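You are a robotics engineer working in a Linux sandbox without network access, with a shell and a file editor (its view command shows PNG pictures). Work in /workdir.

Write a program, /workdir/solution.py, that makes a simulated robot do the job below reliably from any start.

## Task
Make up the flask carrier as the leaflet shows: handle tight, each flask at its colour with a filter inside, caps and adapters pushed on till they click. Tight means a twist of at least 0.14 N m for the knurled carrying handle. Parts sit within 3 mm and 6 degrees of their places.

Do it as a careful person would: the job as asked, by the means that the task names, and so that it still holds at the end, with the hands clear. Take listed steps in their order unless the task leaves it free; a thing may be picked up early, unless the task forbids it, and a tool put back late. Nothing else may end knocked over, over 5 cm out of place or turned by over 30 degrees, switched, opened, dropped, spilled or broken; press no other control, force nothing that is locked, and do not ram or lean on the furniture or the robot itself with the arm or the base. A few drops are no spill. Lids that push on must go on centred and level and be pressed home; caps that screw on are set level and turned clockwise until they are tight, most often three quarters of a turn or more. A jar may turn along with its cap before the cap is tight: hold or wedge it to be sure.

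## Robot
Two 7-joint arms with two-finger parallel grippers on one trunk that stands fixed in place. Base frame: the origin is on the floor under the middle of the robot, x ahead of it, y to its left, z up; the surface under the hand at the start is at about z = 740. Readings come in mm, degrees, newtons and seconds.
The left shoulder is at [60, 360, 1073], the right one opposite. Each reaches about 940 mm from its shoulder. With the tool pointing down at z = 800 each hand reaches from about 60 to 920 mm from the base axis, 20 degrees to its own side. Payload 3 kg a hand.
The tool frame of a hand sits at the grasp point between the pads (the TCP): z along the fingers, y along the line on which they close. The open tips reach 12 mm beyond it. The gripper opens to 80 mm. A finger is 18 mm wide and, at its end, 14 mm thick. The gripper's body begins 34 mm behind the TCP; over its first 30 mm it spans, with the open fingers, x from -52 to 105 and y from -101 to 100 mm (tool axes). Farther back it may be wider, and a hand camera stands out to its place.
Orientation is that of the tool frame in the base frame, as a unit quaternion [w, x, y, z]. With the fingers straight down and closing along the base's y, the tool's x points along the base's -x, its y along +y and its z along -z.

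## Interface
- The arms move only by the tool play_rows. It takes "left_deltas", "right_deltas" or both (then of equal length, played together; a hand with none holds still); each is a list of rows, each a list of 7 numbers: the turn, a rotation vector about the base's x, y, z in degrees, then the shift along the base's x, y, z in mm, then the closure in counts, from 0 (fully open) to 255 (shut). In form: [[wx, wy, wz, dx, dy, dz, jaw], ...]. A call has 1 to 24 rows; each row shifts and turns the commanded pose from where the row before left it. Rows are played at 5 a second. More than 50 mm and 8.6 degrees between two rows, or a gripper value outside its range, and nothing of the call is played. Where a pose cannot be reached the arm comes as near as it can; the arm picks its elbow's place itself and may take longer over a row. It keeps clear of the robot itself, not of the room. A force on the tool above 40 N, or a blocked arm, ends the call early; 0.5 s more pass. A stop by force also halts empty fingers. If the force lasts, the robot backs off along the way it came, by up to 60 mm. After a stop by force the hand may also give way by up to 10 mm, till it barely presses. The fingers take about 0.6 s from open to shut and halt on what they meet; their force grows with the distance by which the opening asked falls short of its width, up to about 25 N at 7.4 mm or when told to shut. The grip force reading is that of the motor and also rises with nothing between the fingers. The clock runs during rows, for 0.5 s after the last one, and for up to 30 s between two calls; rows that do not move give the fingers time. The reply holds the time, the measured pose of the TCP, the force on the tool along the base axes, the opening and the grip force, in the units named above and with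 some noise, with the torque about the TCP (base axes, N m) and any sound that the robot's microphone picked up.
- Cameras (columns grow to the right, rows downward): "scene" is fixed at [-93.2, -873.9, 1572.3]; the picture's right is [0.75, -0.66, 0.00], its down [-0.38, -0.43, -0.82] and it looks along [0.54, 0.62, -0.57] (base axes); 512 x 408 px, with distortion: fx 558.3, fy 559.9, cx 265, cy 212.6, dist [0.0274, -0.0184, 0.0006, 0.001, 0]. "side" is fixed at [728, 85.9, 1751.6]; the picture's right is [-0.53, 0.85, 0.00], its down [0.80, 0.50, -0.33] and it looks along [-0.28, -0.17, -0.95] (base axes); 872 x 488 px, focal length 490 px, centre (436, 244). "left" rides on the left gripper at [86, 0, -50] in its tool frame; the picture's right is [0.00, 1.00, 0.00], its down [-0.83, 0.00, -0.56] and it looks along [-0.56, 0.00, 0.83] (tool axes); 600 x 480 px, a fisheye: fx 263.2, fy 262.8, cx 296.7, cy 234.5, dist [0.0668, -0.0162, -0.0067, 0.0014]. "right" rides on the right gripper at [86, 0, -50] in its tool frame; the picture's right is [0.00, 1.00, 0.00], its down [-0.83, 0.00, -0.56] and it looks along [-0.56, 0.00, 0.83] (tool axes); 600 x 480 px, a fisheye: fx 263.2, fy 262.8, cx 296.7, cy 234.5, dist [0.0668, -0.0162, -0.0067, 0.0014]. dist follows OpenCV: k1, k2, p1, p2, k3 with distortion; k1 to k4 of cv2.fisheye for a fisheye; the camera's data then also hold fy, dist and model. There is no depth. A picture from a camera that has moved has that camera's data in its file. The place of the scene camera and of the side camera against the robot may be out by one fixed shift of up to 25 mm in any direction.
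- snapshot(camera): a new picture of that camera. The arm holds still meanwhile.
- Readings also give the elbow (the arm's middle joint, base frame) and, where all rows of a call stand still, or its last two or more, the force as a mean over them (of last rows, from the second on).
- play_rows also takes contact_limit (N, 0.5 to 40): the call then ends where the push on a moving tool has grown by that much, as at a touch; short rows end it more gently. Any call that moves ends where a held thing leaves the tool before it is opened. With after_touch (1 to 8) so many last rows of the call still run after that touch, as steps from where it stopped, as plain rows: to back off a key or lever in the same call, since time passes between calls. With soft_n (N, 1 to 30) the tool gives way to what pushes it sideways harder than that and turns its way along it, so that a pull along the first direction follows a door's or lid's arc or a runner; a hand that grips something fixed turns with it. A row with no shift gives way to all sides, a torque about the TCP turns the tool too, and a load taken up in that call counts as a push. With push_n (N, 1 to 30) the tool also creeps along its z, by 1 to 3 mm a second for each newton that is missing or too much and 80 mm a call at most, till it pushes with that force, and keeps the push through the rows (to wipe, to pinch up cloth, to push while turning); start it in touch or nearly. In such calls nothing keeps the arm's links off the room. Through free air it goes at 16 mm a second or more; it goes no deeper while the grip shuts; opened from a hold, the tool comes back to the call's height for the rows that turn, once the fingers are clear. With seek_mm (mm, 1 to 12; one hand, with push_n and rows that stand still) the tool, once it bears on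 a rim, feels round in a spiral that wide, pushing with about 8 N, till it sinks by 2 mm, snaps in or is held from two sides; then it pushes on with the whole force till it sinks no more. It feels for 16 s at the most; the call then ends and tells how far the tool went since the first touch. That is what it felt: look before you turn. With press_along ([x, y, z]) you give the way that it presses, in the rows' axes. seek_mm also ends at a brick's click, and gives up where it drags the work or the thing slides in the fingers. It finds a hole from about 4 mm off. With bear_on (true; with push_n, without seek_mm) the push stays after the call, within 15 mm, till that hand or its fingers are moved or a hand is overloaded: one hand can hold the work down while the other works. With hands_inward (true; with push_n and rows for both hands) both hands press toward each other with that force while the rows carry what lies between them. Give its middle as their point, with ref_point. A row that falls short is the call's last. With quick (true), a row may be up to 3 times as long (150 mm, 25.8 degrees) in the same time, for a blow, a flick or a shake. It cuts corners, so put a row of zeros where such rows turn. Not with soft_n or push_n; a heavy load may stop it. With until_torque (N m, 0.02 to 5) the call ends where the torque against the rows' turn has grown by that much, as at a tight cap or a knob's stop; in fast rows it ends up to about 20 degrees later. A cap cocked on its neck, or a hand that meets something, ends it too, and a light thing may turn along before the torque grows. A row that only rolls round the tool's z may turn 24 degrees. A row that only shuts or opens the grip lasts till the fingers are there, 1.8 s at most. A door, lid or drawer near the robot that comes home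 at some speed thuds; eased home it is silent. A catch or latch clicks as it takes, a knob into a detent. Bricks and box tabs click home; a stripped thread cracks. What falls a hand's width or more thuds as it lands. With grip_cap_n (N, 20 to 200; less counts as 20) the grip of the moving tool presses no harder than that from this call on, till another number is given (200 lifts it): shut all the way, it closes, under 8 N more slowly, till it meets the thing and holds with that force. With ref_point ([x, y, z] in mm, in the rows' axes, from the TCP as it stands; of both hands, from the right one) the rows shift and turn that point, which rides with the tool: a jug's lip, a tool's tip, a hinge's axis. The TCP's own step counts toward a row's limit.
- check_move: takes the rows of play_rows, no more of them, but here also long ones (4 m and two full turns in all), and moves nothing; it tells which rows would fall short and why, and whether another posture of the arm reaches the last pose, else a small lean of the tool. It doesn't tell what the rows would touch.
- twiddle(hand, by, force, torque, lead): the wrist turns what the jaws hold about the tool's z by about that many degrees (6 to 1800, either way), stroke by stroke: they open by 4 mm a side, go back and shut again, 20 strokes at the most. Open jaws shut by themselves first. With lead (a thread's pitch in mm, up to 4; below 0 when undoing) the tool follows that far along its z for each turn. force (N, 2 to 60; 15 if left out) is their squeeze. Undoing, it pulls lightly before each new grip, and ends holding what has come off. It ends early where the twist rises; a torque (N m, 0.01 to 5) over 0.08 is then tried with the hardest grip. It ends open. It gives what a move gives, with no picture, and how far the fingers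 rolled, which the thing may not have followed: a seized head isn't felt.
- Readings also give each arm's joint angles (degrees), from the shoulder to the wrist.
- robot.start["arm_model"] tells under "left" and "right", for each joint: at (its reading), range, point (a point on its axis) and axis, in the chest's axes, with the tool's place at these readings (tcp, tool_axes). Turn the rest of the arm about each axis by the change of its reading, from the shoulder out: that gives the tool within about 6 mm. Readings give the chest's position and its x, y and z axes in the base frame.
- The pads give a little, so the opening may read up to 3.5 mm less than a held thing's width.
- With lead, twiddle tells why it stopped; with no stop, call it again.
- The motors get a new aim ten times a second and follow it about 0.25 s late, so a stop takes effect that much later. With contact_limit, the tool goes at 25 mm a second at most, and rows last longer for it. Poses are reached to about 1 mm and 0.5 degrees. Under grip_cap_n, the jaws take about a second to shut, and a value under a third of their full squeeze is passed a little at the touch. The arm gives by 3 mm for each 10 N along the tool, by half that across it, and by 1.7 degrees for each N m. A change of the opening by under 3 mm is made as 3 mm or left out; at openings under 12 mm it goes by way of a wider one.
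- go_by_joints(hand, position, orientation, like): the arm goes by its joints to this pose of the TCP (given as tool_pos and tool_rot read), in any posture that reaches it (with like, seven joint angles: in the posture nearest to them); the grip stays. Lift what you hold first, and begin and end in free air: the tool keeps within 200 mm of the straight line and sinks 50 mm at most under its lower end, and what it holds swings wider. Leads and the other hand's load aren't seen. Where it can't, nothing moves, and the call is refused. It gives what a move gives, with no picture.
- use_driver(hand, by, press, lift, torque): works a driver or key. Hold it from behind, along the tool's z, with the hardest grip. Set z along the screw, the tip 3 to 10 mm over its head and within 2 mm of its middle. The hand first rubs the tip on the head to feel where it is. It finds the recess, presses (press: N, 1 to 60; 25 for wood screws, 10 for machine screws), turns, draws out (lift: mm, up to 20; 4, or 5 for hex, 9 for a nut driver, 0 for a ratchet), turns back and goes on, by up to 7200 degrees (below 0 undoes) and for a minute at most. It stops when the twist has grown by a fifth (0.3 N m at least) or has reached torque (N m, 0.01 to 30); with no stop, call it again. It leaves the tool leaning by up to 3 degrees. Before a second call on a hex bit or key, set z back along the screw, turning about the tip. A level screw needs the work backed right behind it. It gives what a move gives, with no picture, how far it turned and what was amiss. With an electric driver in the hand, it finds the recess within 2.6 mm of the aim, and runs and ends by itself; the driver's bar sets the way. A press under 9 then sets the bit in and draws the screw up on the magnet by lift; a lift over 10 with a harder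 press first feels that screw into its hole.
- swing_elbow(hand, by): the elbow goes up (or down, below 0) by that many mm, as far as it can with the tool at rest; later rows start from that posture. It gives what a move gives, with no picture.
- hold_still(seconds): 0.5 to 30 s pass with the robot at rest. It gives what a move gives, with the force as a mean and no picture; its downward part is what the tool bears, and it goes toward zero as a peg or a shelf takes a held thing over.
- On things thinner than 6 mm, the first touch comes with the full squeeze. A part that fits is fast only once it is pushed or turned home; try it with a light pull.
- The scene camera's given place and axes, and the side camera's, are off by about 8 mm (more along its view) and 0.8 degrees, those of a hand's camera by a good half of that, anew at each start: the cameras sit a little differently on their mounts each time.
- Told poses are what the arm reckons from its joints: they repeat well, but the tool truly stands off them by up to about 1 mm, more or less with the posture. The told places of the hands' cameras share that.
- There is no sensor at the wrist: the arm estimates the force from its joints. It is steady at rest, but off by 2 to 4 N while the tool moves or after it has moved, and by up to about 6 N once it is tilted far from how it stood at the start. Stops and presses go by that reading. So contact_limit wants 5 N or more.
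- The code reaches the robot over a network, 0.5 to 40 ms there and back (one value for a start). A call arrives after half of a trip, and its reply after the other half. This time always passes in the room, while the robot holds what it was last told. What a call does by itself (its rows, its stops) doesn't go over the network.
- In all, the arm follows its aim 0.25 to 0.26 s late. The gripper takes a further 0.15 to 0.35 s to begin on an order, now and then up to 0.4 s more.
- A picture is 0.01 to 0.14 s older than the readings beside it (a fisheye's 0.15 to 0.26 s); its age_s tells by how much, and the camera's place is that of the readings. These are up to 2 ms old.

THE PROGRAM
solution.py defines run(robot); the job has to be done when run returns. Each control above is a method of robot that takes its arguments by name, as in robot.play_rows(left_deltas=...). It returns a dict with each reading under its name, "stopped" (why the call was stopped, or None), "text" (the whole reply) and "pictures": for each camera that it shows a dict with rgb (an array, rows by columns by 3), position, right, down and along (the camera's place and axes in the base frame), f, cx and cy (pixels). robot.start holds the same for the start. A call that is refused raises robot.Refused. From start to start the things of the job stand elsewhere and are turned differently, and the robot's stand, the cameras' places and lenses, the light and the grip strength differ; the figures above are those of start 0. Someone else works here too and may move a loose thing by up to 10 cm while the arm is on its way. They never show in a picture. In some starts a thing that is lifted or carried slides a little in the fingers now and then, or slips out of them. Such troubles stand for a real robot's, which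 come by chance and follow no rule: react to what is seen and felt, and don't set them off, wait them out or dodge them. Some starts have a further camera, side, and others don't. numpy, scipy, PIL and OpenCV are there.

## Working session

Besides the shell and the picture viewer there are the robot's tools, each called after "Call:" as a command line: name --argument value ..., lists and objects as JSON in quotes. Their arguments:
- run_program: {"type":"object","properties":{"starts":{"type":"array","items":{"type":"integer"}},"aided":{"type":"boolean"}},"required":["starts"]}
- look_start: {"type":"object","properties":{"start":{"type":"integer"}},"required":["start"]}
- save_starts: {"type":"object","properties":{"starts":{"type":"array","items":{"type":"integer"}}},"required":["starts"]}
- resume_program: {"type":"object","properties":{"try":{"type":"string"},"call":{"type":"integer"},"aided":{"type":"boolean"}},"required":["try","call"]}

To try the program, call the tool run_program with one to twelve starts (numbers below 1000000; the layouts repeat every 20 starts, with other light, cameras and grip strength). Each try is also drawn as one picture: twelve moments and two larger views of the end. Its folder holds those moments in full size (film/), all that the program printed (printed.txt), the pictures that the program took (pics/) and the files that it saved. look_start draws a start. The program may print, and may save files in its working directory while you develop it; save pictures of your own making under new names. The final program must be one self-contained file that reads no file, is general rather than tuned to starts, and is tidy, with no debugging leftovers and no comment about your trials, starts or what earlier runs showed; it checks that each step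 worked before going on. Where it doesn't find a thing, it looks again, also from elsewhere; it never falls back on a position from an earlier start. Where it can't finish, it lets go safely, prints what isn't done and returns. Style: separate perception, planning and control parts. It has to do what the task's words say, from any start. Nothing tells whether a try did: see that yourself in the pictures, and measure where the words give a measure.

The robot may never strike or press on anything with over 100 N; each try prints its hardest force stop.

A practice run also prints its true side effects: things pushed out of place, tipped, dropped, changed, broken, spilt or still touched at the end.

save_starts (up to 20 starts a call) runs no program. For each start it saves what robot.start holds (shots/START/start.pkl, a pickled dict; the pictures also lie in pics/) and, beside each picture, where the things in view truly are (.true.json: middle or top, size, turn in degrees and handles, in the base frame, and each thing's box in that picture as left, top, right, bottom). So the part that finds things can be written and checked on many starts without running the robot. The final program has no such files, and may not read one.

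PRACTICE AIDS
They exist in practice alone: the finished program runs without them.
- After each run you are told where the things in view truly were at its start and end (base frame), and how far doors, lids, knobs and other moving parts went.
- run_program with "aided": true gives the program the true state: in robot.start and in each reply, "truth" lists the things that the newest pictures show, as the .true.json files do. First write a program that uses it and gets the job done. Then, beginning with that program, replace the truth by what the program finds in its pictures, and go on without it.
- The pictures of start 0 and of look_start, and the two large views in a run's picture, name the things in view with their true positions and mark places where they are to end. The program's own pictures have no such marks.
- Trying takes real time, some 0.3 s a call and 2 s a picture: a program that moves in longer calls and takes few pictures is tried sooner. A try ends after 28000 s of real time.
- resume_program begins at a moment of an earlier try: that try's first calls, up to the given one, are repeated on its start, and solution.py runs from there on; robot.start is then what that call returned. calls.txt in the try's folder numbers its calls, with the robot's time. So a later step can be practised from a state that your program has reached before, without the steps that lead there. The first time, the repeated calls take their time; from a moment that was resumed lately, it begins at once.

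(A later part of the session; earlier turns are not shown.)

```bash
cd /workdir && cat src/e_planning.py
```

```text
# ======================================================================================
# Planning
# ======================================================================================

SIDES = {"left": 1.0, "right": -1.0}
STANDOFF = 60.0  # a grasp is looked at from this far back along the tool
HANDOVER = np.array([500.0, 0.0, 1010.0])


class Reach:
    """How far an arm's joints stay from their ends at a tool pose, in the best posture with the elbow up."""

    def __init__(self, side, model, chest):
        points, axes, tcp = np.array(model["point"]), np.array(model["axis"]), np.array(model["tcp"])
        tool_z, forearm = unit(tcp - points[6]), points[4] - points[3]
        self.shoulder = points[1] + chest
        self.upper, self.fore = np.linalg.norm(points[3] - points[1]), np.linalg.norm(forearm)
        self.kink = np.radians(angle_between(forearm, axes[4] * np.sign(axes[4] @ forearm)))
        self.length, self.offset = (tcp - points[5]) @ tool_z, np.linalg.norm(np.cross(tcp - points[5], tool_z))
        low, high = model["range"][6]
        rolls = np.tile(np.linspace(low, high, 42), 2)[:, None]  # each roll of the hand leaves two postures
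        self.branch = np.repeat([-1, 1], 42)[:, None]
        self.rolls, self.roll_margin = np.radians(rolls) * np.sign(axes[6] @ tool_z), np.minimum(rolls - low, high - rolls)

    def solve(self, tools):
        """For poses of the tool: the margin in degrees (below 0 is out of reach), the wrists and the elbows."""
        def dot(a, b):
            return np.sum(a * b, axis=-1, keepdims=True)
        x, y, z, tcp = (tools[:, None, :3, column] for column in range(4))
        out = np.sin(self.rolls) * y - np.cos(self.rolls) * x
        wrist = tcp - self.length * z - self.offset * out
        span = np.linalg.norm(wrist - self.shoulder, axis=-1, keepdims=True)
        along = (wrist - self.shoulder) / span
        dip = np.arccos(np.clip((span ** 2 + self.fore ** 2 - self.upper ** 2) / (2 * span * self.fore), -1, 1))
        share = np.cos(dip + self.kink) / np.hypot(dot(z, along), dot(out, along))
        bend = np.arctan2(dot(out, along), dot(z, along)) + self.branch * np.arccos(np.clip(share, -1, 1))
        forearm = np.cos(bend) * z + np.sin(bend) * out
        bulge = unit(dot(forearm, along) * along - forearm)
        swivel = angle_between(bulge, Z - along[..., 2:] * along)[..., None]
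        wring = angle_between(np.cross(out, z), np.cross(bulge, along))[..., None]
        margins = np.min(np.broadcast_arrays(
            self.roll_margin - swivel / 2, 95 - np.abs(wrap(np.degrees(bend), 62) - 62), 135 - wring, 70 - 1.5 * swivel,
            np.where(np.abs(share) > 1.02, -90, 90),
            (self.upper + self.fore - 12 - span) / 2 - swivel / 4, (span - 230) / 2 - swivel / 4), axis=0)[..., 0]
        best = np.arange(len(tools)), np.argmax(np.minimum(margins, 40) - swivel[..., 0] / 10, axis=1)
        elbow = wrist - self.fore * (along * np.cos(dip) - bulge * np.sin(dip))
        return margins[best], wrist[best], elbow[best]

    def margin(self, *tools):
        return self.solve(np.array(tools))[0].min()

    def balls(self, tool):
        """Middles of balls of 65 mm radius that cover the wrist and the forearm."""
        _, wrist, elbow = self.solve(tool[None])
        return np.linspace(wrist[0], elbow[0], 5)


def corners_of(boxes, grow=0.0):
    return np.array([[box.low - grow, box.high + grow] for box in boxes])


HAND_BULK = corners_of(HAND_BODY + [HAND_CAMERA], 2.0)
HAND_SKIN = np.vstack([box.skin(12.0) for box in HAND_BODY + [HAND_CAMERA]])


def hand_boxes(opening, swept=0.0):
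    """The hand's boxes as pairs of corners; swept covers its way back along the tool too."""
    boxes = np.vstack([corners_of(fingers(opening)), HAND_BULK])
    boxes[:, 0, 2] -= swept
    return boxes


def hand_skin(tool, opening):
    return apply(tool, np.vstack([HAND_SKIN] + [box.skin(4.0) for box in fingers(opening)]))


def gap(boxes, T, cloud, bench=True):
    """The least distance (at most 30) from boxes at a pose to a cloud of points and to the bench."""
    local, least = (cloud - T[:3, 3]) @ T[:3, :3], 30.0
    local = local[((local > boxes[:, 0].min(axis=0) - least) & (local < boxes[:, 1].max(axis=0) + least)).all(axis=1)]
    if len(local):
        outside = np.maximum(boxes[:, 0, None] - local, local - boxes[:, 1, None])
        least = min(least, (np.linalg.norm(np.maximum(outside, 0), axis=2) + np.minimum(outside.max(axis=2), 0)).min())
    if bench:
        least = min(least, T[2, 3] + (boxes * T[2, :3]).min(axis=1).sum(axis=1).min() - TABLE_Z)
    return least


def backed(tool, distance):
    return shifted(tool, -distance * tool[:3, 2])


def between(start, end, count, laps=0):
    """Poses from start to end: the lean of the tool and its turn round the vertical change evenly."""
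    def split(T):
        lean = swing(-Z, T[:3, 2])
        return rotation_vector(lean), heading((lean.T @ T[:3, :3] @ DOWN)[:, 0])
    (lean0, yaw0), (lean1, yaw1) = split(start), split(end)
    yaw = wrap(yaw1 - yaw0)
    yaw -= 360 * laps * np.sign(yaw)
    return [pose(start[:3, 3] + part * (end[:3, 3] - start[:3, 3]),
                 turn(lean0 + part * (lean1 - lean0), 1.0) @ turn(Z, yaw0 + part * yaw) @ DOWN)
            for part in np.linspace(0, 1, count + 1)[1:]]


def levelled(thing):
    """A round part's pose, spun round its axis so that its x is level."""
    if thing.kind is ADAPTER_KIND:
        return thing.pose
    axis = thing.pose[:3, 2]
    level = unit(np.cross(Z, axis)) if thing.tilt > 3 else unit(X - axis[0] * axis)
    return pose(thing.pose[:3, 3], np.column_stack([level, np.cross(axis, level), axis]))


@dataclass
class Grasp:
    side: str
    grip: Grip
    tool: np.ndarray  # the tool's pose in the base frame
    opening: float
    cost: float


HANDING_COST, MOVING_COST, DRAGGING_COST, VAGUE_COST = 10.0, 26.0, 34.0, 70.0  # of the detours that may follow a grasp


class Planner:
    """Chooses grasps, viewpoints and ways that the arms reach and that keep clear of the things."""

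    def __init__(self, scene, arms):
        self.scene, self.arms = scene, arms
        self.shunned = []  # tool poses at which a grasp has failed

    def cloud(self, *without):
        return np.vstack([np.empty((0, 3))] + [thing.skin for thing in self.scene.things(*without)])

    def other_arm(self, side):
        """Points on the other arm's hand and forearm."""
        arm = self.arms[other(side)]
        ball = 65 * unit(Box((-1, 1), (-1, 1), (-1, 1)).skin(0.6))
        return np.vstack([hand_skin(arm.pose, arm.opening)] + [middle + ball for middle in arm.reach.balls(arm.pose)])

    def room(self, side, tool, boxes, cloud):
        """The least distance from a hand and its forearm to a cloud and to the bench."""
        least = gap(boxes, tool, cloud)
        balls = self.arms[side].reach.balls(tool)
        high = cloud[cloud[:, 2] > balls[:, 2].min() - 100]
        if len(high):
            least = min(least, np.linalg.norm(high - balls[:, None], axis=2).min() - 65)
        return min(least, balls[:, 2].min() - 65 - TABLE_Z)

    def _ranked(self, side, tools, costs, judge, present=None):
        """Those of some tool poses that are in reach and that the judge lets pass, the cheapest first.

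        The judge gets a pose's index and gives None, or a further cost with a finding. Yields the whole cost and that
        finding. Turning away from the present pose, or else from facing ahead, costs a little too.
        """
        reach, tools = self.arms[side].reach, np.array(tools).reshape(-1, 4, 4)
        leans = angle_between(tools[:, :3, 2], -Z)
        chosen, queue = np.flatnonzero(leans < 65), []
        if len(chosen):
            margins = np.minimum(reach.solve(tools[chosen])[0], reach.solve(pose(70 * Z) @ tools[chosen])[0])
            for i, margin in zip(chosen[margins > 6], margins[margins > 6]):
                ahead = turn(Z, heading(tools[i, :3, 3] - reach.shoulder)) @ DOWN if present is None else present[:3, :3]
                turned = np.degrees(np.arccos(np.clip((np.sum(tools[i, :3, :3] * ahead) - 1) / 2, -1, 1)))
                cost = costs[i] + (leans[i] / 30) ** 2 + max(0, 35 - margin) / 8 + turned / (90 if present is None else 25)
                heapq.heappush(queue, (cost, i, None))
        while queue:
            cost, i, verdict = heapq.heappop(queue)
            if verdict:
                yield cost, verdict[1]
            elif verdict := judge(i):
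                heapq.heappush(queue, (cost + verdict[0], i, verdict))

    def grasps(self, side, thing, grips, present=None):
        """The grasps on a part as it lies, the best first. Grips is a dict of the grips to try with a cost for each."""
        own, cloud, frame = thing.skin, self.cloud(thing), levelled(thing)
        cloud = cloud[np.linalg.norm(cloud - thing.middle, axis=1) < 450]
        near = cloud[np.linalg.norm(cloud - thing.middle, axis=1) < 130]
        options = [(grip, frame @ grip.tool(spin)) for grip in grips for spin in grip.spins]

        def judge(i):
            grip, tool = options[i]
            shut, verdicts = corners_of(fingers(grip.width + 1)), []
            if gap(shut, tool, near) < 0.5 or gap(shut, tool, own, False) < -1:
                return None
            lifted = min(gap(hand_boxes(grip.width), shifted(tool, rise * Z), cloud) for rise in (15, 35, 60))
            for play in (18, 12, 7):
                boxes = hand_boxes(grip.width + play, STANDOFF)
                room = min(lifted, self.room(side, backed(tool, 4.0), boxes, cloud))
                if room > -0.5 and gap(boxes, tool, near) > -0.5 and gap(boxes, tool, own, False) > 0.5:
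                    failures = sum(close(tool, failed, 8, 25) for failed in self.shunned)
                    verdicts.append((60 / (room + 1.5) ** 2 + (18 - play) / 4 + 8 * failures, (grip, tool, grip.width + play)))
                    if room > 4:
                        break
            return min(verdicts, key=lambda verdict: verdict[0], default=None)

        costs = [grip.cost + grips[grip] for grip, _ in options]
        for cost, finding in self._ranked(side, [tool for _, tool in options], costs, judge, present):
            yield Grasp(side, *finding, cost)

    def seating(self, side, kind, colour, held, width, present=None):
        """The cost and the best tool pose at which a part held like this (its pose in the tool frame) is seated."""
        cloud, goal = self.cloud(*self.scene.stack(colour)), self.scene.goal(kind, colour)
        spins = [0.0] if kind is ADAPTER_KIND else np.arange(0.0, 360, 15)
        if present is not None and kind is not ADAPTER_KIND:
            now = present @ held
            spins += heading((swing(now[:3, 2], Z) @ now[:3, :3])[:, 0]) - heading(goal[:3, 0])
        tools = [goal @ pose(R=turn(Z, spin)) @ inverse(held) for spin in spins]

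        def judge(i):
            room = min([self.room(side, tools[i], hand_boxes(width + 9, STANDOFF), cloud)]
                       + [gap(hand_boxes(width), shifted(tools[i], rise * Z), cloud) for rise in (15, 35, 60)])
            return (10 / room, tools[i]) if room > 1 else None

        return next(self._ranked(side, tools, np.zeros(len(tools)), judge, present), None)

    def seatable(self, kind, colour):
        """For each hand, the grips with which it can seat a part, with the costs of that."""
        found = {side: {grip: self.seating(side, kind, colour, inverse(grip.tool(grip.spins[0])), grip.width)
                        for grip in kind.seating_grips} for side in SIDES}
        return {side: {grip: seating[0] for grip, seating in found[side].items() if seating} for side in SIDES}

    def plan(self, thing, seatable, sides=tuple(SIDES), present=None, final=False):
        """The grasp that best brings a loose part on toward its place, with the whole cost, or None.

        The part may go there straight, by way of the other hand, or (unless final) first into the open to be taken anew.
        """
        kind, best, most = thing.kind, None, np.inf
        every_grip = dict.fromkeys(kind.seating_grips + kind.passing_grips + kind.moving_grips, 0.0)

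        def can_hand_over(grasp):
            return self.handing(grasp.side, thing, inverse(grasp.tool) @ thing.pose, grasp.grip, seatable[other(grasp.side)])

        def can_move(grasp):
            return self.setting_down(grasp.side, thing, inverse(grasp.tool) @ thing.pose, seatable)

        def can_drag(grasp):
            return self.dragging(grasp.side, thing, grasp.tool)

        ways = [(0.0, side, seatable[side], None, 1) for side in sides]
        ways += [(HANDING_COST, side, dict.fromkeys(kind.passing_grips, min(seatable[other(side)].values())), can_hand_over, 20)
                 for side in sides if seatable[other(side)]]
        if not final:
            ways += [(MOVING_COST, side, every_grip, can_move, 6) for side in sides]
            ways += [(DRAGGING_COST, side, dict.fromkeys(kind.dragging_grips, 0.0), can_drag, 6) for side in sides]
            ways += [(VAGUE_COST, side, every_grip, None, 1) for side in sides]
        for detour, side, grips, works, tries in ways:
            for grasp in itertools.islice(self.grasps(side, thing, grips, present), tries if detour < most else 0):
                grasp.cost += detour
                if grasp.cost >= most:
                    break
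                if works is None or works(grasp) is not None:
                    best, most = grasp, grasp.cost
                    break
        return best

    def handing(self, side, thing, held, grip, new_grips):
        """The giving hand's pose and the other hand's grasp for a hand-over to one of some grips (with costs), or None."""
        taker, options, cloud = other(side), [], self.cloud(thing)
        giver = inverse(held)  # all is first worked out in the part's frame
        giver_skin = np.vstack([hand_skin(backed(giver, back), grip.width + 10) for back in (0, 25)])
        for new_grip in sorted(new_grips, key=lambda new: new.cost + new_grips[new])[:5]:
            for tool in map(new_grip.tool, new_grip.spins):
                room = gap(hand_boxes(new_grip.width + 18, STANDOFF), tool, giver_skin, False)
                if room > 3 and angle_between(tool[:3, 2], giver[:3, 2]) > 55:
                    options += [(new_grip.cost + new_grips[new_grip] + 10 / room + cost, new_grip, T @ giver, T @ tool)
                                for cost, T in self._meetings(side, giver, tool)]
        for cost, new_grip, giving, taking in sorted(options, key=lambda option: option[0])[:40]:
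            apart = np.linalg.norm(self.arms[side].reach.balls(giving)[:, None] - self.arms[taker].reach.balls(taking), axis=2)
            if apart.min() > 170 and min(gap(hand_boxes(40), T, cloud) for T in (giving, taking)) > 20:
                return giving, Grasp(taker, new_grip, taking, new_grip.width + 18, cost)
        return None

    def _meetings(self, side, giver, taker):
        """Poses of the part, with their costs, at which both hands reach it, each from its own side."""
        inward = unit(SIDES[side] * (taker[:3, 2] - giver[:3, 2]))
        onward = unit(taker[:3, 2] + giver[:3, 2] + 0.01 * giver[:3, 0])
        onward = unit(onward - onward @ inward * inward)
        own = np.column_stack([np.cross(onward, inward), inward, -onward])
        turns = [turn(Z, yaw) @ turn(Y, -pitch) @ own.T for yaw in (-30, 0, 30) for pitch in (-40, -20, 0, 20, 40)]
        poses = np.array([pose(HANDOVER - R @ taker[:3, 3], R) for R in turns])
        margins = np.minimum(self.arms[side].reach.solve(poses @ giver)[0], self.arms[other(side)].reach.solve(poses @ taker)[0])
        return [(max(0, 50 - margin) / 6, T) for margin, T in zip(margins, poses) if margin > 10]

    def open_places(self, cloud):
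        """Points, well apart, on free stretches of the bench among the fixtures and on the tray, with how free they are."""
        scene = self.scene
        places = scene.resting_places(scene.bench() + ((70, 0), (-70, 0)), 10.0)
        free = np.zeros(len(places))
        for level in (TABLE_Z, TABLE_Z + SHEET):
            here = places[:, 2] == level
            others = np.vstack([places[~here], cloud[cloud[:, 2] > level + 1]] + [thing.skin for thing in [scene.mat] if thing])
            free[here] = np.minimum(cKDTree(others[:, :2]).query(places[here, :2])[0], 80)
        kept = []
        for i in np.argsort(-free):
            if free[i] > 35 and all(np.linalg.norm(places[i] - places[j]) > 70 for j in kept):
                kept.append(i)
        return places[kept], free[kept]

    def setting_down(self, side, thing, held, seatable=None):
        """The tool pose at which a held part lies in the open, so that it can go on from there if seatable is given."""
        cloud, up = self.cloud(thing), resting_up(thing.kind, -held[2, :3])
        rest, options, costs = swing(up, Z) if up[2] > -0.5 else DOWN, [], []
        for (place, free), R in itertools.product(zip(*self.open_places(cloud)), yaws(45)):
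            R = R @ rest
            T = pose(place - (R @ thing.shape.middle) * (1, 1, 0) + (1 - (thing.shape.skin @ R[2]).min()) * Z, R)
            drop = max(0.0, place[2] + 1 - TABLE_Z - gap(hand_boxes(thing.shape.reach), T @ inverse(held), cloud[:0]))
            if drop < 12:
                options.append((T, shifted(T @ inverse(held), drop * Z)))
                costs.append((80 - free) / 10 + np.linalg.norm(place - thing.middle) / 200 + drop)

        def judge(i):
            T, tool = options[i]
            laid = Thing(thing.shape, T, thing.kind)
            around = cloud[cloud[:, 2] > laid.skin[:, 2].min()]
            if len(around) and cKDTree(laid.skin).query(around, distance_upper_bound=10)[0].min() < 10:
                return None
            if self.room(side, backed(tool, 5.0), hand_boxes(60, STANDOFF), around) < 4:
                return None
            return (0.0, tool) if seatable is None or self.plan(laid, seatable, final=True) else None

        best = next(self._ranked(side, [tool for _, tool in options], costs, judge), None)

    def dragging(self, side, thing, tool):
        """The level shift that best slides a part away from what lies beside it, or None if none gains much room."""
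        cloud, skin = self.cloud(thing), thing.skin
        cloud = cloud[cloud[:, 2] > skin[:, 2].min() + 1]
        tree, options = cKDTree(cloud), []
        nearest = tree.query(skin)[0].min()
        for way in spokes(Z, 1.0, 0.3) if nearest < 25 else ():
            rooms = [tree.query(skin + distance * way)[0].min() for distance in (8, 16, 28, 40)]
            clear = all(gap(hand_boxes(30), shifted(tool, distance * way + Z), cloud, False) > 0 for distance in (16, 28, 40))
            if clear and min(rooms) > nearest and rooms[-1] > nearest + 10 and self.scene.on_bench(skin + 40 * way).all():
                options.append((sum(rooms), 40 * way))
        options = [option for option in options if self.arms[side].reach.margin(shifted(tool, option[1])) > 3]
        return max(options, key=lambda option: option[0])[1] if options else None

    def viewpoint(self, side, target, distance, yaw, slant, lowest=0.0):
        """A tool pose from which the camera sees a target, about as asked, or None."""
        cloud, arm = np.vstack([self.cloud(), self.other_arm(side)]), self.arms[side]
        for further, veer in itertools.product((0, 25, 50, 90, 140), (0, 25, -25)):
            R = turn(Z, yaw + veer) @ turn(Y, max(0.0, 22 - slant)) @ DOWN
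            sight = turn(Z, yaw + veer) @ turn(Y, -slant) @ -Z
            tool = pose(target - (distance + further) * sight - R @ HAND_CAMERA_AT, R)
            if tool[2, 3] >= lowest and arm.reach.margin(tool) > 8 and self.room(side, tool, self._load(side), cloud) > 15:
                return tool
        return None

    def _load(self, side):
        """The boxes of a hand as it is now, with what it holds."""
        arm = self.arms[side]
        if arm.part is None:
            return hand_boxes(80.0)
        skin = apply(arm.held, arm.part.shape.skin)
        return np.vstack([hand_boxes(arm.opening), [[skin.min(axis=0), skin.max(axis=0)]]])

    def route(self, side, end, opening=None):
        """The legs of a clear way, each a list of poses: up, across and down again. None if there is none."""
        arm = self.arms[side]
        start, cloud = arm.pose, np.vstack([self.cloud(arm.part), self.other_arm(side)])
        boxes = self._load(side) if arm.part or opening is None else np.vstack([hand_boxes(opening), hand_boxes(arm.opening)])
        ends = min(self.room(side, T, boxes, cloud) for T in (start, end))
        top = max(start[2, 3], end[2, 3])
        for height in [None] + list(np.arange(top, max(top, 1130) + 1, 20)):
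            over = [T if height is None else shifted(T, (height - T[2, 3]) * Z) for T in (start, end)]
            count = 2 + int(np.linalg.norm(over[1][:3, 3] - over[0][:3, 3]) / 20
                            + np.linalg.norm(rotation_vector(end[:3, :3] @ start[:3, :3].T)) / 8)
            across = max((between(*over, count * (1 + 3 * laps), laps) for laps in (0, 1)),
                         key=lambda poses: self._passable(side, poses))
            need = min(14.0, ends - 1) if height is None and count < 5 else 14.0
            if all(self.room(side, T, boxes, cloud) > need for T in across[:-1]):
                return [across] if height is None else [[over[0]], across, [end]]
        return None

    def _passable(self, side, poses):
        """The least margin of reach along a way; all good ways rate the same."""
        return min(self.arms[side].reach.margin(*poses), 3.0)


def other(side):
    return "left" if side == "right" else "right"
```

```bash
cd /workdir && cat src/z_debug.py rp.py build.sh sub.py st.py; ls runs
```

```text
# ---------------- development only ----------------
import pickle, io, time, sys, traceback, copy
RESUME = None      # (run folder, index of saved state)
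EXTRA = False
OFFSET = None
ONLY = None        # stop after so many steps
_G = {}
def _names():
    out = {}
    def add(name, v):
        if isinstance(v, (Kind, Shape, Grip)): out.setdefault(id(v), (name, v))
        if isinstance(v, Kind):
            for i, g in enumerate(v.seating_grips + v.passing_grips + v.moving_grips + list(v.dragging_grips)): add(f"{name}.g{i}", g)
    for k, v in list(globals().items()):
        if k.isupper():
                for kk, vv in v.items(): add(f"{k}.{kk}", vv)
            else: add(k, v)
    return out
def _dumps(obj):
    names = _names(); f = io.BytesIO()
    class P(pickle.Pickler):
        def persistent_id(s, o):
            if id(o) in names: return names[id(o)][0]
            if isinstance(o, type) and globals().get(o.__name__) is o: return 'class:' + o.__name__
    P(f).dump(obj); return f.getvalue()
def _loads(b):
    names = dict(_names().values())
    class U(pickle.Unpickler):
        def persistent_load(s, n): return globals()[n[6:]] if n.startswith('class:') else names.get(n)
    return U(io.BytesIO(b)).load()
def _state(job):
    return _dumps(dict(scene=vars(job.scene), job={k: v for k, v in vars(job).items() if k not in ('link', 'arms', 'scene', 'planner')},
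                       arms={s: dict(mount=a.camera.mount, jaw=a.jaw, part=a.part, grip=a.grip, held=a.held) for s, a in job.arms.items()}))
def _restore(job, b):
    st = _loads(b); vars(job.scene).update(st['scene']); vars(job).update(st['job'])
    if 'done' not in st['job']: job.done = set(job.scene.seated); job.fastened = set(job.done)
    for s, d in st['arms'].items():
        job.arms[s].camera.mount = d.pop('mount'); vars(job.arms[s]).update(d)
def _strip(r):
    r = dict(r); r['pictures'] = {c: {k: v for k, v in p.items() if k != 'rgb'} for c, p in r.get('pictures', {}).items()}; r.pop('text', None); return r
class _Spy:
    def __init__(s, robot, start):
        s.r, s.start, s.Refused, s.log, s.states, s.truth, s.t, s.base = robot, start, robot.Refused, [], [], start.get('truth', []), start.get('time', 0), 0
    def __getattr__(s, name):
        def f(**k):
            try: r = getattr(s.r, name)(**k)
            except s.Refused as e:
                s.log.append((name, k, str(e))); raise
            s.log.append((name, k, _strip(r))); s.t = r.get('time', s.t)
            if name == 'snapshot': s.truth = r.get('truth', []); _watch(s)
            if r.get('stopped') or r.get('heard'): _say(f"[{name}] stopped={str(r.get('stopped'))[:150]} heard={r.get('heard')}")
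            return r
        return f
def _say(*a): print(f"   #{_G['spy'].base + len(_G['spy'].log)} t{_G['spy'].t:.0f}", *a)
_OUT = []
def print(*a):
    line = ' '.join(map(str, a)); _OUT.append(line)
    if _G.get('offline'): sys.stdout.write(line + '\n')
    elif not line.startswith(' ') and not line.endswith(': done'): sys.stdout.write(line[-400:] + '\n')
def _watch(s):
    known = _G.setdefault('known', {}); job = _G.get('job')
    for t in s.truth:
        c = np.array(t['centre']); ps = known.setdefault(t['name'], [])
        hands = [a for a in job.arms.values() if np.linalg.norm(a.pose[:3, 3] - c) < 75 and a.part] if job else []
        if hands and hands[0].part and _true(hands[0].part) is t and np.linalg.norm(hands[0].part.middle - c) < 30:
            a = hands[0]; _say(f"   in hand: true {np.round(apply(inverse(a.pose), c), 1)} tilt {t['tilt']} believed {np.round(apply(a.held, a.part.shape.middle), 1)} w {a.opening}")
        elif not any(np.linalg.norm(c - p) < 3.5 for p in ps):
            if s.log: _say('   NEW POS', t['name'], c, 'yaw', t['yaw'], 'tilt', t['tilt'])
            ps.append(c)
_KEY = {'handle': 'handle', 'filter': 'filter', 'cap': 'rubber cap', 'adapter': 'adapter'}
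def _true(thing):
    n = thing.kind.name if thing.kind else 'carrier'
    key = _KEY.get(n, n.replace(' flask', '-taped'))
    ts = [t for t in _G['spy'].truth if key in t['name']]
    return min(ts, key=lambda t: np.linalg.norm(np.array(t['centre']) - thing.middle)) if ts else None
def _err(thing):
    t = _true(thing); s = f"at {np.round(thing.middle, 1)} tilt {thing.tilt:.1f}"
    if t and np.linalg.norm(thing.middle - t['centre']) < 40: s += f" | err {np.round(thing.middle - t['centre'], 1)} true tilt {t.get('tilt')}"
    return s
def _wrap(cls, name, after=None, before=None):
    old = getattr(cls, name)
    def new(self, *a, **k):
        if before: before(self, *a, **k)
        t = time.process_time(); r = old(self, *a, **k)
        if after: after(self, r, time.process_time() - t, *a, **k)
        return r
    setattr(cls, name, new)
def _save():
    s = _G['spy']
    if not _G.get('offline'): open('debug.txt', 'w').write('\n'.join(_OUT) + '\n')
    if not _G.get('offline'): pickle.dump(dict(start=_strip(s.start), log=s.log, states=s.states, base=s.base, start_rgb={h: s.start['pictures'][h]['rgb'] for h in SIDES}), open('log.pkl', 'wb'))
def _before_attempt(job, kind, colour):
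    _G['job'] = job; s = _G['spy']; s.states.append((s.base + len(s.log), step_name(kind, colour), _state(job))); _say(f"== state {len(s.states) - 1}: {step_name(kind, colour)}")
def _after_survey(job, r, dt):
    if ONLY == 0: _before_attempt(job, HANDLE_KIND, None)
    _G['spy'].truth = _G['spy'].start.get('truth', [])
    _say(f"survey cpu {dt:.0f}", {s: np.round(a.camera.mount[:3, 3], 1).tolist() for s, a in job.arms.items()}, 'fixtures', [t and np.round(t.middle).tolist() for t in (job.scene.tray, job.scene.mat, job.scene.leaflet)])
    for t in [job.scene.carrier] + job.scene.loose: print('      ', t.kind.name if t.kind else 'carrier', 'hole' * t.in_hole, _err(t))
def _g(p): return f"{p.side} tilt {p.grip.tilt} pt {np.round(p.grip.point)} depth {p.grip.depth} open {p.opening} yaw {heading(-p.tool[:3, 0]):.0f} lean {angle_between(p.tool[:3, 2], -Z):.0f} cost {p.cost:.1f}"
def _hook():
    _wrap(Job, 'attempt', before=_before_attempt)
    _wrap(Job, 'survey', _after_survey)
    _wrap(Job, 'choose', lambda j, r, dt, *a: _say(f"choose {dt:.1f}s {_g(r[1])}"))
    _wrap(Job, 'set_down', lambda j, r, dt, *a: _say(f"set_down {r} {dt:.1f}s", r and _err(j.scene.loose[-1])))
    _wrap(Job, 'hand_over', lambda j, r, dt, *a: _say(f"hand_over {r} {dt:.1f}s"))
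    _wrap(Job, 'let_lie', lambda j, r, dt, *a: _say(f"let lie", _err(j.scene.loose[-1])))
    _wrap(Scene, 'confirm', lambda sc, r, dt, th, vs: _say(f"confirm {r} q {quality(th.shape, th.pose, vs, sc.things(th)):.2f}", _err(th)))
    _wrap(Scene, 'confirm_held', lambda sc, r, dt, th, g, *v: _say(f"held q {r:.2f} moved {np.round(apply(inverse(v[0].tool), th.middle) - apply(inverse(v[0].tool), _G['m']), 1)}", _err(th)), lambda sc, th, *v: _G.update(m=th.middle))
    _wrap(Scene, 'confirm_seated', lambda sc, r, dt, th, vs: _say(f"seated {th.kind.name} {r} q {quality(th.shape, th.pose, vs, sc.things(th)):.2f} dz {th.pose[2, 3] - TABLE_Z - th.kind.seat:.1f}", _yaw(sc, th), _err(th)))
    _wrap(Scene, 'confirm_support', lambda sc, r, dt, th, v, h: _say(f"support {th.kind.name} q {quality(th.shape, th.pose, [v], sc.things(th) + [h]):.2f}", _err(th)))
    _wrap(Scene, 'discover', lambda sc, r, dt, k, *a, **kw: _say(f"discover {k.name} {r} {len(sc.loose_of(k))} {dt:.0f}s") if not r or _G['spy'].states else None)
    _wrap(Scene, 'confirm_carrier', lambda sc, r, dt, v, h=(): _say(f"carrier {r} q {quality(CARRIER, sc.carrier.pose, [v], sc.things(sc.carrier) + list(h)):.2f} yaw {heading(sc.carrier.pose[:3, 0]):.1f}", _err(sc.carrier)))
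    _wrap(Arm, 'take', lambda a, r, dt, p, g: _say(f"took w {a.opening} F {a.reading('finger_force')} {_g(g)}") or (EXTRA and a.look()))
    _wrap(Job, 'pick', lambda j, r, dt, *a: EXTRA and r.look())
    _wrap(Arm, 'twist_felt', lambda a, r, dt, *k: _say('twist', np.round(r, 2).tolist()))
    _wrap(Arm, 'feel', lambda a, r, dt, d: _G.setdefault('feel', []).append(f"{a.pose[2, 3]:.1f}:{r:.0f}" + '*' * bool(a.link.readings.get('heard'))))
    _wrap(Arm, 'lower', lambda a, r, dt, *k: _say('lower', np.round(r[0], 1), r[1], ' '.join(_G.pop('feel')), 'F', a.reading('mean force').round(1)))
    if OFFSET:
        old = Job.line_up
        def line_up(job, arm, colour):
            d = old(job, arm, colour); arm.move(shifted(arm.pose, np.array(OFFSET))); return d
        Job.line_up = line_up
def _yaw(sc, th):
    t = _true(th)
    return f"yaw {wrap(heading(th.pose[:3, 0]) - heading(sc.carrier.pose[:3, 0])):.1f} true {t and wrap(t['yaw'] - heading(sc.carrier.pose[:3, 0])):.1f}" if th.kind is ADAPTER_KIND and t else ''
_run = run
def run(robot):
    np.set_printoptions(suppress=True, precision=1)
    start = robot.start
    if RESUME:
        old = pickle.load(open(f'/workdir/runs/{RESUME[0]}/log.pkl', 'rb')); n, name, blob = old['states'][RESUME[1]]
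        start = {**old['start'], **start, 'arm_model': old['start']['arm_model'], 'pictures': {h: dict(old['start']['pictures'][h], rgb=old['start_rgb'][h]) for h in SIDES}}
        last = [r for _, _, r in old['log'][:n - old['base']] if isinstance(r, dict) and 'left_tool_pos' in r]
        if last and 'left_tool_pos' not in robot.start: start.update({k: v for k, v in last[-1].items() if k != 'pictures'})
    spy = _G['spy'] = _Spy(robot, start)
    _watch(spy)
    if RESUME:
        spy.base = n; Job.survey = lambda job: _restore(job, blob)
    do = Job.do_step
    def do_step(job, kind, colour):
        if (kind, colour) in job.done: return
        _G['n'] = _G.get('n', 0) + 1
        if ONLY is not None and _G['n'] > ONLY: raise Setback('enough')
        do(job, kind, colour)
    Job.do_step = do_step
    _hook(); t = time.process_time()
    try: _run(spy)
    except Exception:
        if _G.get('offline'): raise
        print(traceback.format_exc())
    _say(f"end cpu {time.process_time() - t:.0f}"); _save()
"""offline helpers: R=Run('013'); R.view(n); R.job(i); python rp.py 013 -> replay"""
import sys, glob, pickle, os
import dbg
from dbg import *
from dv import crop, whole, ortho, mosaic, label
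import dv
for _n in ('visible_contour',): setattr(dv,_n,getattr(dbg,_n))
np.set_printoptions(precision=1,suppress=True,linewidth=170)
from builtins import print
class Refused(Exception): pass
class Run:
    def __init__(s,name):
        s.dir=sorted(glob.glob(f'/workdir/runs/{name}*'))[0]; d=pickle.load(open(s.dir+'/log.pkl','rb')); vars(s).update(d)
        for h in SIDES: s.start['pictures'][h]['rgb']=s.start_rgb[h]
        s.snaps=[s.base+i+1 for i,e in enumerate(s.log) if e[0]=='snapshot']
        files=[f for f in sorted(glob.glob(s.dir+'/pics/*.png'),key=lambda f:int(os.path.basename(f).split('_')[0])) if not os.path.basename(f).startswith('000')]
        s.files=dict(zip(s.snaps,files[-len(s.snaps):])); s.Refused=Refused; s.i=0
        s.cams={h:Camera(s.start['pictures'][h]) for h in SIDES}
        if s.states:
            for h,a in dbg._loads(s.states[-1][2])['arms'].items(): s.cams[h].mount=a['mount']
    def entry(s,n): return s.log[n-1-s.base]
    def reply(s,n):
        name,k,r=s.entry(n)
        if isinstance(r,str): raise Refused(r)
        if name=='snapshot':
            c=k['camera']; r=dict(r,pictures={c:dict(r['pictures'][c],rgb=cv2.imread(s.files[n])[:,:,::-1].copy())})
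        return r
    def readings(s,n):
        while n>s.base and (s.entry(n)[0]=='snapshot' or isinstance(s.entry(n)[2],str)): n-=1
        return s.entry(n)[2] if n>s.base else s.start
    def tool(s,n,h):
        r=s.readings(n); return pose(r[h+'_tool_pos'],Rotation.from_quat(np.roll(r[h+'_tool_rot'],-1)).as_matrix())
    def view(s,n):
        h=s.entry(n)[1]['camera']; r=s.reply(n); p=r['pictures'][h]
        v=View(s.cams[h],p,s.tool(n,h),s.readings(n)[h+'_gripper_width']); v.raw=p['rgb']; v.name=n; v.truth=r.get('truth'); v.hand=h; return v
    def job(s,i):
        j=Job(s); dbg._restore(j,s.states[i][2]); s.i=s.states[i][0]-s.base; j.link.readings=s.readings(s.states[i][0]); return j
    def __getattr__(s,name):
        if name.startswith('_'): raise AttributeError(name)
        def f(**k):
            s.i+=1; n=s.base+s.i
            if s.i>len(s.log) or s.entry(n)[0]!=name: raise SystemExit(f'diverged at {n}: {name}')
            return s.reply(n)
        return f
    def replay(s,i=None):
        dbg._G['offline']=True
        if i is not None:
            dbg.RESUME=(os.path.basename(s.dir),i); s.i=s.states[i][0]-s.base; s.start={**s.start,**{k:v for k,v in s.readings(s.states[i][0]).items() if k!='pictures'}}
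        dbg.run(s)
if __name__=='__main__':
    Run(sys.argv[1]).replay(int(sys.argv[2]) if len(sys.argv)>2 else None)
#!/bin/bash
# build.sh final | build.sh dev ["python lines"]
cd /workdir
cat src/[a-h]_*.py > lib.py
cat lib.py src/z_debug.py > dbg.py
if [ "$1" = final ]; then cp lib.py solution.py; elif [ -n "$1" ]; then cp dbg.py solution.py; echo "$2" >> solution.py; fi
true
def sub(p,a,b):
    p='/workdir/src/'+[f for f in sorted(__import__('os').listdir('/workdir/src')) if f.startswith(p)][0]; s=open(p).read(); assert s.count(a)==1,(p,a,s.count(a)); open(p,'w').write(s.replace(a,b))
def between(p,a,b,new):
    p='/workdir/src/'+[f for f in sorted(__import__('os').listdir('/workdir/src')) if f.startswith(p)][0]; s=open(p).read(); i=s.index(a); j=s.index(b,i+1) if b else len(s); open(p,'w').write(s[:i]+new+s[j:])
import sys,pickle,glob
d=pickle.load(open(glob.glob(f'/workdir/runs/{sys.argv[1]}*')[0]+'/log.pkl','rb'))
print(' | '.join(f'{i} #{n} {name}' for i,(n,name,_) in enumerate(d['states']) if len(sys.argv)<3 or sys.argv[2] in name))
002_start8
003_start10
004_start0
005_start4
006_start4
007_start4
008_start4
009_start4
010_start4
011_start4
012_start20
012_start21
012_start22
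012_start25
012_start26
012_start29
012_start30
012_start31
012_start36
012_start37
013_start4
014_start1
014_start2
014_start3
014_start4
015_start2
016_start2
```

```bash
cd /workdir && grep -v "in hand\|carrier True" runs/016_start2/debug.txt | cut -c1-210 | head -150
```

```text
   #527 t788 survey cpu 0 {'left': [-0.9, -2.1, 4.0], 'right': [-2.3, -1.0, 3.8]} fixtures [[649.0, -305.0, 753.0], [646.0, 182.0, 743.0], [945.0, -74.0, 869.0]]
       carrier  at [630.3 -37.3 758. ] tilt 0.0 | err [-1.7 -2.3 -0. ] true tilt 0
       adapter hole at [ 679.4 -346.2  788.7] tilt 4.4 | err [-1.6  0.8 -1.3] true tilt 4
       adapter  at [ 778.5 -374.   749.5] tilt 89.6
       adapter  at [ 806.9 -238.6  747.6] tilt 86.9 | err [-0.1  0.4 -1.4] true tilt 92
       adapter  at [ 721.5 -223.7  750.8] tilt 97.9 | err [-0.5 -0.7 -0.2] true tilt 100
   #527 t788 == state 0: adapter at red
   #527 t788 choose 3.9s right tilt 25 pt [ 0.  0. 44.] depth 0.0 open 30.0 yaw 0 lean 21 cost 3.1
   #530 t800 confirm True q 0.44 at [ 679.7 -347.   788.6] tilt 4.7 | err [-1.3 -0.  -1.4] true tilt 4
   #538 t810 took w 11.6 F 43.0 right tilt 25 pt [ 0.  0. 44.] depth 0.0 open 30.0 yaw 0 lean 20 cost 2.9
   #543 t816 held q 0.66 moved [-1.7  0.1 -0.5] at [525.9 -70.  975.8] tilt 1.4 | err [-0.1  0.   0.8] true tilt 1
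   #543 t816 support cap q 0.49 at [534.8 -84.7 862.7] tilt 0.0
   #545 t818 held q 0.66 moved [0.  0.3 0.1] at [526.4 -69.5 941.9] tilt 0.7 | err [-0.6  0.5 -0.1] true tilt 2
   #545 t818 support cap q 0.62 at [534.8 -84.6 862.7] tilt 0.1
   #568 t858 [play_rows] stopped=None heard=snap
   #572 t863 lower 1.5 True 932.4:0 930.1:0 929.4:4 929.3:8 929.2:11 929.4:6 925.1:-1 923.8:1 922.0:5 919.2:4 916.9:8 916.8:11 916.5:13 916.0:15 915.5:15 914.8:17 914.0:18 910.1:13* 910.0:12 909.9:14 909.5:17 9
   #576 t868    NEW POS angled steel adapter [529. -70. 911.] yaw 27.0 tilt 1
   #576 t868 seated adapter True q 0.56 dz -0.1 yaw -0.9 true -0.6 at [527.4 -68.3 909.9] tilt 0.2 | err [-1.6  1.7 -1.1] true tilt 1
   #576 t868 == state 1: adapter at blue
   #576 t868 choose 3.3s right tilt 90 pt [ 0.  0. 12.] depth 7.5 open 19.0 yaw 120 lean 3 cost 28.7
   #580 t877 confirm True q 0.49 at [ 806.7 -238.6  749.1] tilt 88.0 | err [-0.3  0.4  0.1] true tilt 92
adapter at blue: the hand touched 3 mm early
   #588 t887 == state 2: adapter at blue
   #592 t894 discover adapter True 3 3s
   #592 t894 choose 6.5s right tilt 90 pt [ 0. 23. 70.] depth 4 open 30.0 yaw 75 lean 4 cost 33.1
   #596 t906 confirm True q 0.49 at [ 806.3 -238.9  749.6] tilt 89.9 | err [-0.7  0.1  0.6] true tilt 92
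   #604 t916 took w 11.2 F 42.6 right tilt 90 pt [ 0. 23. 70.] depth 4 open 30.0 yaw 75 lean 3 cost 32.4
   #608 t918 held q 0.57 moved [0.2 0.3 1.5] at [ 806.4 -239.3  802.2] tilt 86.1 | err [ 0.4 -0.3 -0.8] true tilt 92
   #608 t918 hand_over False 0.0s
   #612 t927 let lie at [ 648.6 -458.4  752.4] tilt 90.0
   #612 t927 set_down True 0.3s at [ 648.6 -458.4  752.4] tilt 90.0
   #612 t927 == state 3: adapter at blue
   #612 t927 choose 3.2s right tilt 90 pt [ 0.  0. 12.] depth 4 open 30.0 yaw 45 lean 0 cost 16.1
   #614 t932    NEW POS angled steel adapter [ 650. -461.  749.] yaw 128.0 tilt 92
   #616 t935 confirm True q 0.46 at [ 649.8 -461.5  750. ] tilt 89.1 | err [-0.2 -0.5  1. ] true tilt 92
   #624 t945 took w 11.2 F 43.3 right tilt 90 pt [ 0.  0. 12.] depth 4 open 30.0 yaw 47 lean 1 cost 16.6
   #628 t947 held q 0.32 moved [-0.7 -0.   3.3] at [ 649.8 -461.2  800.8] tilt 91.4 | err [-0.2 -0.2 -2.2] true tilt 92
   #634 t958 held q 0.48 moved [ 0.7  0.  -3. ] at [ 514.2   -7.2 1001. ] tilt 63.2 | err [-0.8 -1.2 -0. ] true tilt 63
   #637 t960 held q 0.53 moved [-0.1  0.  -0.1] at [ 514.3   -7.2 1001.1] tilt 63.2 | err [-0.7 -1.2  0.1] true tilt 63
   #643 t968 took w 11.6 F 42.8 left tilt 25 pt [ 0.  0. 44.] depth 0.0 open 30.0 yaw -5 lean 52 cost 8.4
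   #646 t972 hand_over True 0.8s
   #646 t972 == state 4: adapter at blue
   #650 t984 held q 0.62 moved [-0.   0.5 -0. ] at [579.8 -43.1 974.7] tilt 0.3 | err [-1.2 -0.1 -0.3] true tilt 1
   #650 t984 support cap q 0.46 at [587.6 -58.8 862.7] tilt 0.0 | err [-1.4 -0.8 -0.3] true tilt 0
   #652 t985 held q 0.64 moved [-0.  0. -0.] at [579.2 -43.4 942.4] tilt 0.3 | err [-1.8 -0.4  0.4] true tilt 0
   #652 t985 support cap q 0.48 at [587.3 -58.2 862.8] tilt 0.1 | err [-1.7 -0.2 -0.2] true tilt 0
   #670 t1005 [play_rows] stopped=None heard=snap
   #674 t1010 lower 0.8 True 934.2:-1 932.1:-1 930.0:-0 928.1:-1 926.0:-0 924.3:-1 922.6:3 918.0:2 916.6:6 915.6:9 915.3:10 915.2:11 914.7:14 910.6:8* 910.5:11 910.5:12 910.4:14 910.4:7 F [-0.5  1.2  6.8]
   #678 t1014    NEW POS angled steel adapter [582. -42. 911.] yaw 26.0 tilt 0
   #678 t1014 seated adapter True q 0.53 dz 0.1 yaw -1.9 true -1.8 at [579.9 -42.5 910.2] tilt 0.1 | err [-2.1 -0.5 -0.8] true tilt 0
   #678 t1014 == state 5: adapter at yellow
   #678 t1014 choose 3.6s right tilt -90 pt [ 0.  0. 12.] depth 7.5 open 19.0 yaw 59 lean 3 cost 39.4
   #686 t1036 confirm True q 0.46 at [ 780.1 -374.9  750.2] tilt 88.8
   #688 t1040 confirm True q 0.45 at [ 780.2 -374.5  748.1] tilt 90.9
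   #690 t1044 confirm True q 0.42 at [ 780.  -374.1  747.9] tilt 91.4
   #698 t1055 took w 11.2 F 43.5 right tilt -90 pt [ 0.  0. 12.] depth 7.5 open 19.0 yaw 60 lean 5 cost 38.1
   #702 t1057 held q 0.70 moved [-0.1  0.  -1.4] at [ 780.1 -374.6  803.8] tilt 90.8
   #702 t1057 hand_over False 0.0s
   #704 t1062 [play_rows] stopped=stopped in row 4 (right hand): the held thing left the tool; the commanded pose is now the measured one heard=None
adapter at yellow: the part slipped out of the hand
   #705 t1063 == state 6: adapter at yellow
   #711 t1072 discover adapter True 2 5s
   #711 t1072 choose 7.4s right tilt 90 pt [ 0.  0. 12.] depth 6 open 30.0 yaw -171 lean 3 cost 23.7
   #716 t1091 confirm True q 0.38 at [ 695.8 -467.3  749.5] tilt 91.9
   #724 t1101 took w 11.2 F 43.1 right tilt 90 pt [ 0.  0. 12.] depth 6 open 30.0 yaw -171 lean 3 cost 22.0
   #728 t1103 held q 0.37 moved [-1.  -0.   1.3] at [ 694.6 -466.8  802.2] tilt 91.9
   #734 t1117 held q 0.54 moved [-0.2  0.4 -0.2] at [ 517.3    4.4 1009.6] tilt 46.3
   #737 t1118 held q 0.58 moved [-0.   0.1 -0. ] at [ 517.2    4.4 1009.7] tilt 46.5
   #745 t1128 took w 11.6 F 42.9 left tilt -15 pt [ 0.  0. 43.] depth 0.0 open 30.0 yaw -159 lean 48 cost 14.5
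   #748 t1131 hand_over True 0.8s
   #748 t1131 == state 7: adapter at yellow
   #751 t1140 held q 0.56 moved [-0.   0.   0.3] at [664.9   2.1 974.9] tilt 0.3
   #751 t1140 support cap q 0.44 at [673.1 -14.7 862.7] tilt 0.0 | err [-0.9 -1.7 -0.3] true tilt 0
adapter at yellow: it has shifted in the hand
   #752 t1142 == state 8: adapter at yellow
   #753 t1142 held q 0.53 moved [-0.2  0.  -0.1] at [ 664.7    1.8 1014.9] tilt 0.3
   #753 t1142 hand_over False 0.0s
   #753 t1142 set_down False 0.0s False
   #758 t1152 held q 0.46 moved [0.  0.3 0.3] at [ 485.2   14.3 1040. ] tilt 40.7
   #761 t1153 held q 0.45 moved [-0.2  0.1  0.2] at [ 485.3   14.3 1039.7] tilt 40.5
   #769 t1163 took w 11.2 F 43.2 right tilt 90 pt [ 0.  0. 12.] depth 0 open 30.0 yaw 90 lean 51 cost 2.3
   #772 t1166 hand_over True 0.9s
   #772 t1166 == state 9: adapter at yellow
   #773 t1166 held q 0.45 moved [-0.9 -0.1  1.2] at [ 485.1   15.7 1039.6] tilt 40.2
   #779 t1176 held q 0.51 moved [0.2 0.6 0.5] at [ 485.9   -7.2 1018. ] tilt 40.0
   #782 t1177 held q 0.54 moved [0.  0.2 0. ] at [ 485.7   -7.2 1018. ] tilt 39.9
   #790 t1187 took w 11.6 F 43.3 left tilt -15 pt [ 0.  0. 43.] depth 0.0 open 30.0 yaw 15 lean 49 cost 11.8
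   #793 t1190 hand_over True 0.7s
   #793 t1190 == state 10: adapter at yellow
   #796 t1199 held q 0.45 moved [0.1 0.1 0.4] at [665.1   0.2 974.7] tilt 0.8
   #796 t1199 support cap q 0.45 at [673.1 -14.8 862.7] tilt 0.0 | err [-0.9 -1.8 -0.3] true tilt 0
   #798 t1200 held q 0.51 moved [ 0.1 -0.1  0.1] at [664.6   1.2 941.7] tilt 0.2
   #798 t1200 support cap q 0.47 at [673.2 -14.7 862.6] tilt 0.0 | err [-0.8 -1.7 -0.4] true tilt 0
adapter at yellow: it has shifted in the hand
   #799 t1202 == state 11: adapter at yellow
   #800 t1202 held q 0.51 moved [0.1 0.2 0.2] at [664.5   1.1 981.9] tilt 0.3
   #800 t1202 hand_over False 0.0s
   #800 t1202 set_down False 0.0s False
   #805 t1211 held q 0.50 moved [0.1 0.2 0.1] at [ 495.2   16.7 1042.8] tilt 39.7
   #808 t1212 held q 0.48 moved [-0.   0.5  0.2] at [ 495.    17.  1042.4] tilt 39.5
   #816 t1222 took w 11.2 F 42.7 right tilt 90 pt [ 0.  0. 12.] depth 0 open 30.0 yaw 58 lean 51 cost 2.1
   #819 t1226 hand_over True 0.9s
   #819 t1226 == state 12: adapter at yellow
   #820 t1226 held q 0.37 moved [0.  0.3 0.7] at [ 494.9   17.6 1042. ] tilt 39.7
   #826 t1236 held q 0.49 moved [-0.1 -0.6 -0.9] at [ 487.6   -8.6 1019.5] tilt 40.5
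   #829 t1237 held q 0.48 moved [-0.1 -0.   0. ] at [ 487.6   -8.6 1019.5] tilt 40.6
   #837 t1247 took w 11.6 F 42.7 left tilt -15 pt [ 0.  0. 43.] depth 0.0 open 30.0 yaw 27 lean 53 cost 11.6
   #840 t1250 hand_over True 0.7s
   #840 t1250 == state 13: adapter at yellow
   #843 t1259 held q 0.53 moved [-0.  -0.4 -0. ] at [665.    1.7 974.9] tilt 0.2
   #843 t1259 support cap q 0.46 at [673.1 -15.  862.6] tilt 0.0 | err [-0.9 -2.  -0.4] true tilt 0
   #845 t1260 held q 0.55 moved [ 0.  -0.   0.1] at [665.4  -0.1 942.1] tilt 0.1
   #845 t1260 support cap q 0.47 at [673.4 -14.6 862.6] tilt 0.0 | err [-0.6 -1.6 -0.4] true tilt 0
   #863 t1280 [play_rows] stopped=None heard=snap
   #867 t1285 lower 1.4 True 933.9:-0 931.7:0 929.6:-0 927.4:-1 925.4:-1 923.9:0 922.1:4 918.8:1 916.8:3 915.3:8 914.9:9 914.8:11 914.2:12 910.6:7* 910.5:9 910.4:12 910.4:14 910.4:7 F [0.9 1.3 7.2]
   #871 t1290 seated adapter True q 0.49 dz 0.2 yaw 0.9 true -2.9 at [665.    0.7 910.3] tilt 0.2
   #871 t1290 == state 14: adapter at green
   #871 t1290 choose 1.7s right tilt 90 pt [ 0.  8. 55.] depth 11.5 open 30.0 yaw -13 lean 8 cost 41.7
   #876 t1302 confirm True q 0.50 at [ 721.6 -223.2  751.8] tilt 98.4 | err [-0.4 -0.2  0.8] true tilt 100
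   #878 t1306 confirm True q 0.52 at [ 722. -224.  751.] tilt 98.4 | err [-0. -1.  0.] true tilt 100
   #880 t1308 confirm True q 0.51 at [ 722.  -224.   750.7] tilt 97.4 | err [ 0.  -1.  -0.3] true tilt 100
   #888 t1320 took w 11.2 F 43.1 right tilt 90 pt [ 0. 16. 63.] depth 11.5 open 30.0 yaw -11 lean 15 cost 42.4
   #893 t1325 let lie at [ 727.4 -185.   751.2] tilt 98.0 | err [ 6.4 39.  -0.8] true tilt 100
   #893 t1325 == state 15: adapter at green
   #893 t1325 choose 0.8s right tilt 90 pt [ 0.  0. 12.] depth 6 open 30.0 yaw 30 lean 8 cost 30.6
   #895 t1328    NEW POS angled steel adapter [ 727. -188.  749.] yaw 110.0 tilt 92
   #897 t1331 confirm True q 0.37 at [ 726.5 -187.   751.8] tilt 96.4 | err [-0.5  1.   2.8] true tilt 92
   #905 t1342 took w 11.2 F 42.8 right tilt 90 pt [ 0.  0. 12.] depth 6 open 30.0 yaw 28 lean 6 cost 30.2
   #909 t1344 held q 0.31 moved [ 0.6 -0.3  1.4] at [ 726.4 -187.6  804.8] tilt 94.3 | err [-0.6  0.4  1.8] true tilt 92
   #909 t1344 hand_over False 0.0s
   #913 t1353 let lie at [ 540.6 -308.2  763.7] tilt 89.6
   #913 t1353 set_down True 0.8s at [ 540.6 -308.2  763.7] tilt 89.6
   #913 t1353 == state 16: adapter at green
   #913 t1353 choose 0.2s left tilt 110 pt [ 0.  0. 12.] depth 0 open 30.0 yaw 3 lean 23 cost 21.7
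   #916 t1360    NEW POS angled steel adapter [ 542. -306.  755.] yaw 86.0 tilt 92
   #918 t1363 confirm True q 0.39 at [ 539.9 -305.5  761.1] tilt 92.8 | err [-2.1  0.5  6.1] true tilt 92
   #923 t1371 took w 10.8 F 42.6 left tilt 110 pt [ 0.  0. 12.] depth 0 open 30.0 yaw 5 lean 19 cost 21.3
   #927 t1373 held q 0.14 moved [-2.1 -0.2 -3.5] at [ 540.8 -305.3  819.6] tilt 97.7 | err [-1.2  0.7  8.6] true tilt 91
   #933 t1385 held q 0.34 moved [ 4.7 -0.   3.1] at [ 486.8   10.6 1001.4] tilt 63.1 | err [3.8 3.6 1.4] true tilt 51
   #936 t1387 held q 0.56 moved [-0.5  0.3 -0.6] at [ 487.2   10.6 1002.1] tilt 63.1 | err [4.2 3.6 2.1] true tilt 51
   #944 t1397 took w 12.0 F 42.8 right tilt -25 pt [ 0.  0. 44.] depth 0.0 open 30.0 yaw -29 lean 72 cost 12.1
   #948 t1402 hand_over True 0.8s
   #948 t1402 == state 17: adapter at green
   #951 t1411 held q 0.89 moved [ 3.5 -2.9 -2.2] at [714.4  29.3 978.2] tilt 3.5 | err [-0.6  2.3 -0.8] true tilt 4
   #951 t1411 support cap q 0.44 at [726.9  13.8 862.6] tilt 0.0 | err [-0.1 -0.2 -0.4] true tilt 0
   #953 t1413 held q 0.82 moved [-0.  0. -0.] at [719.1  29.1 942.7] tilt 0.1 | err [ 0.1  3.1 -0.3] true tilt 6
   #953 t1413 support cap q 0.38 at [726.4  14.1 862.6] tilt 0.0 | err [-0.6  0.1 -0.4] true tilt 0
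   #968 t1445 lower 18.9 False 932.4:-1 929.9:-1 927.8:-1 926.8:1 926.6:5 926.4:7 926.3:10 926.4:7 926.3:8 926.3:5 F [0.9 2.2 4.8]
adapter at green: it stuck 19 mm above its seat
   #969 t1446 == state 18: adapter at green
```

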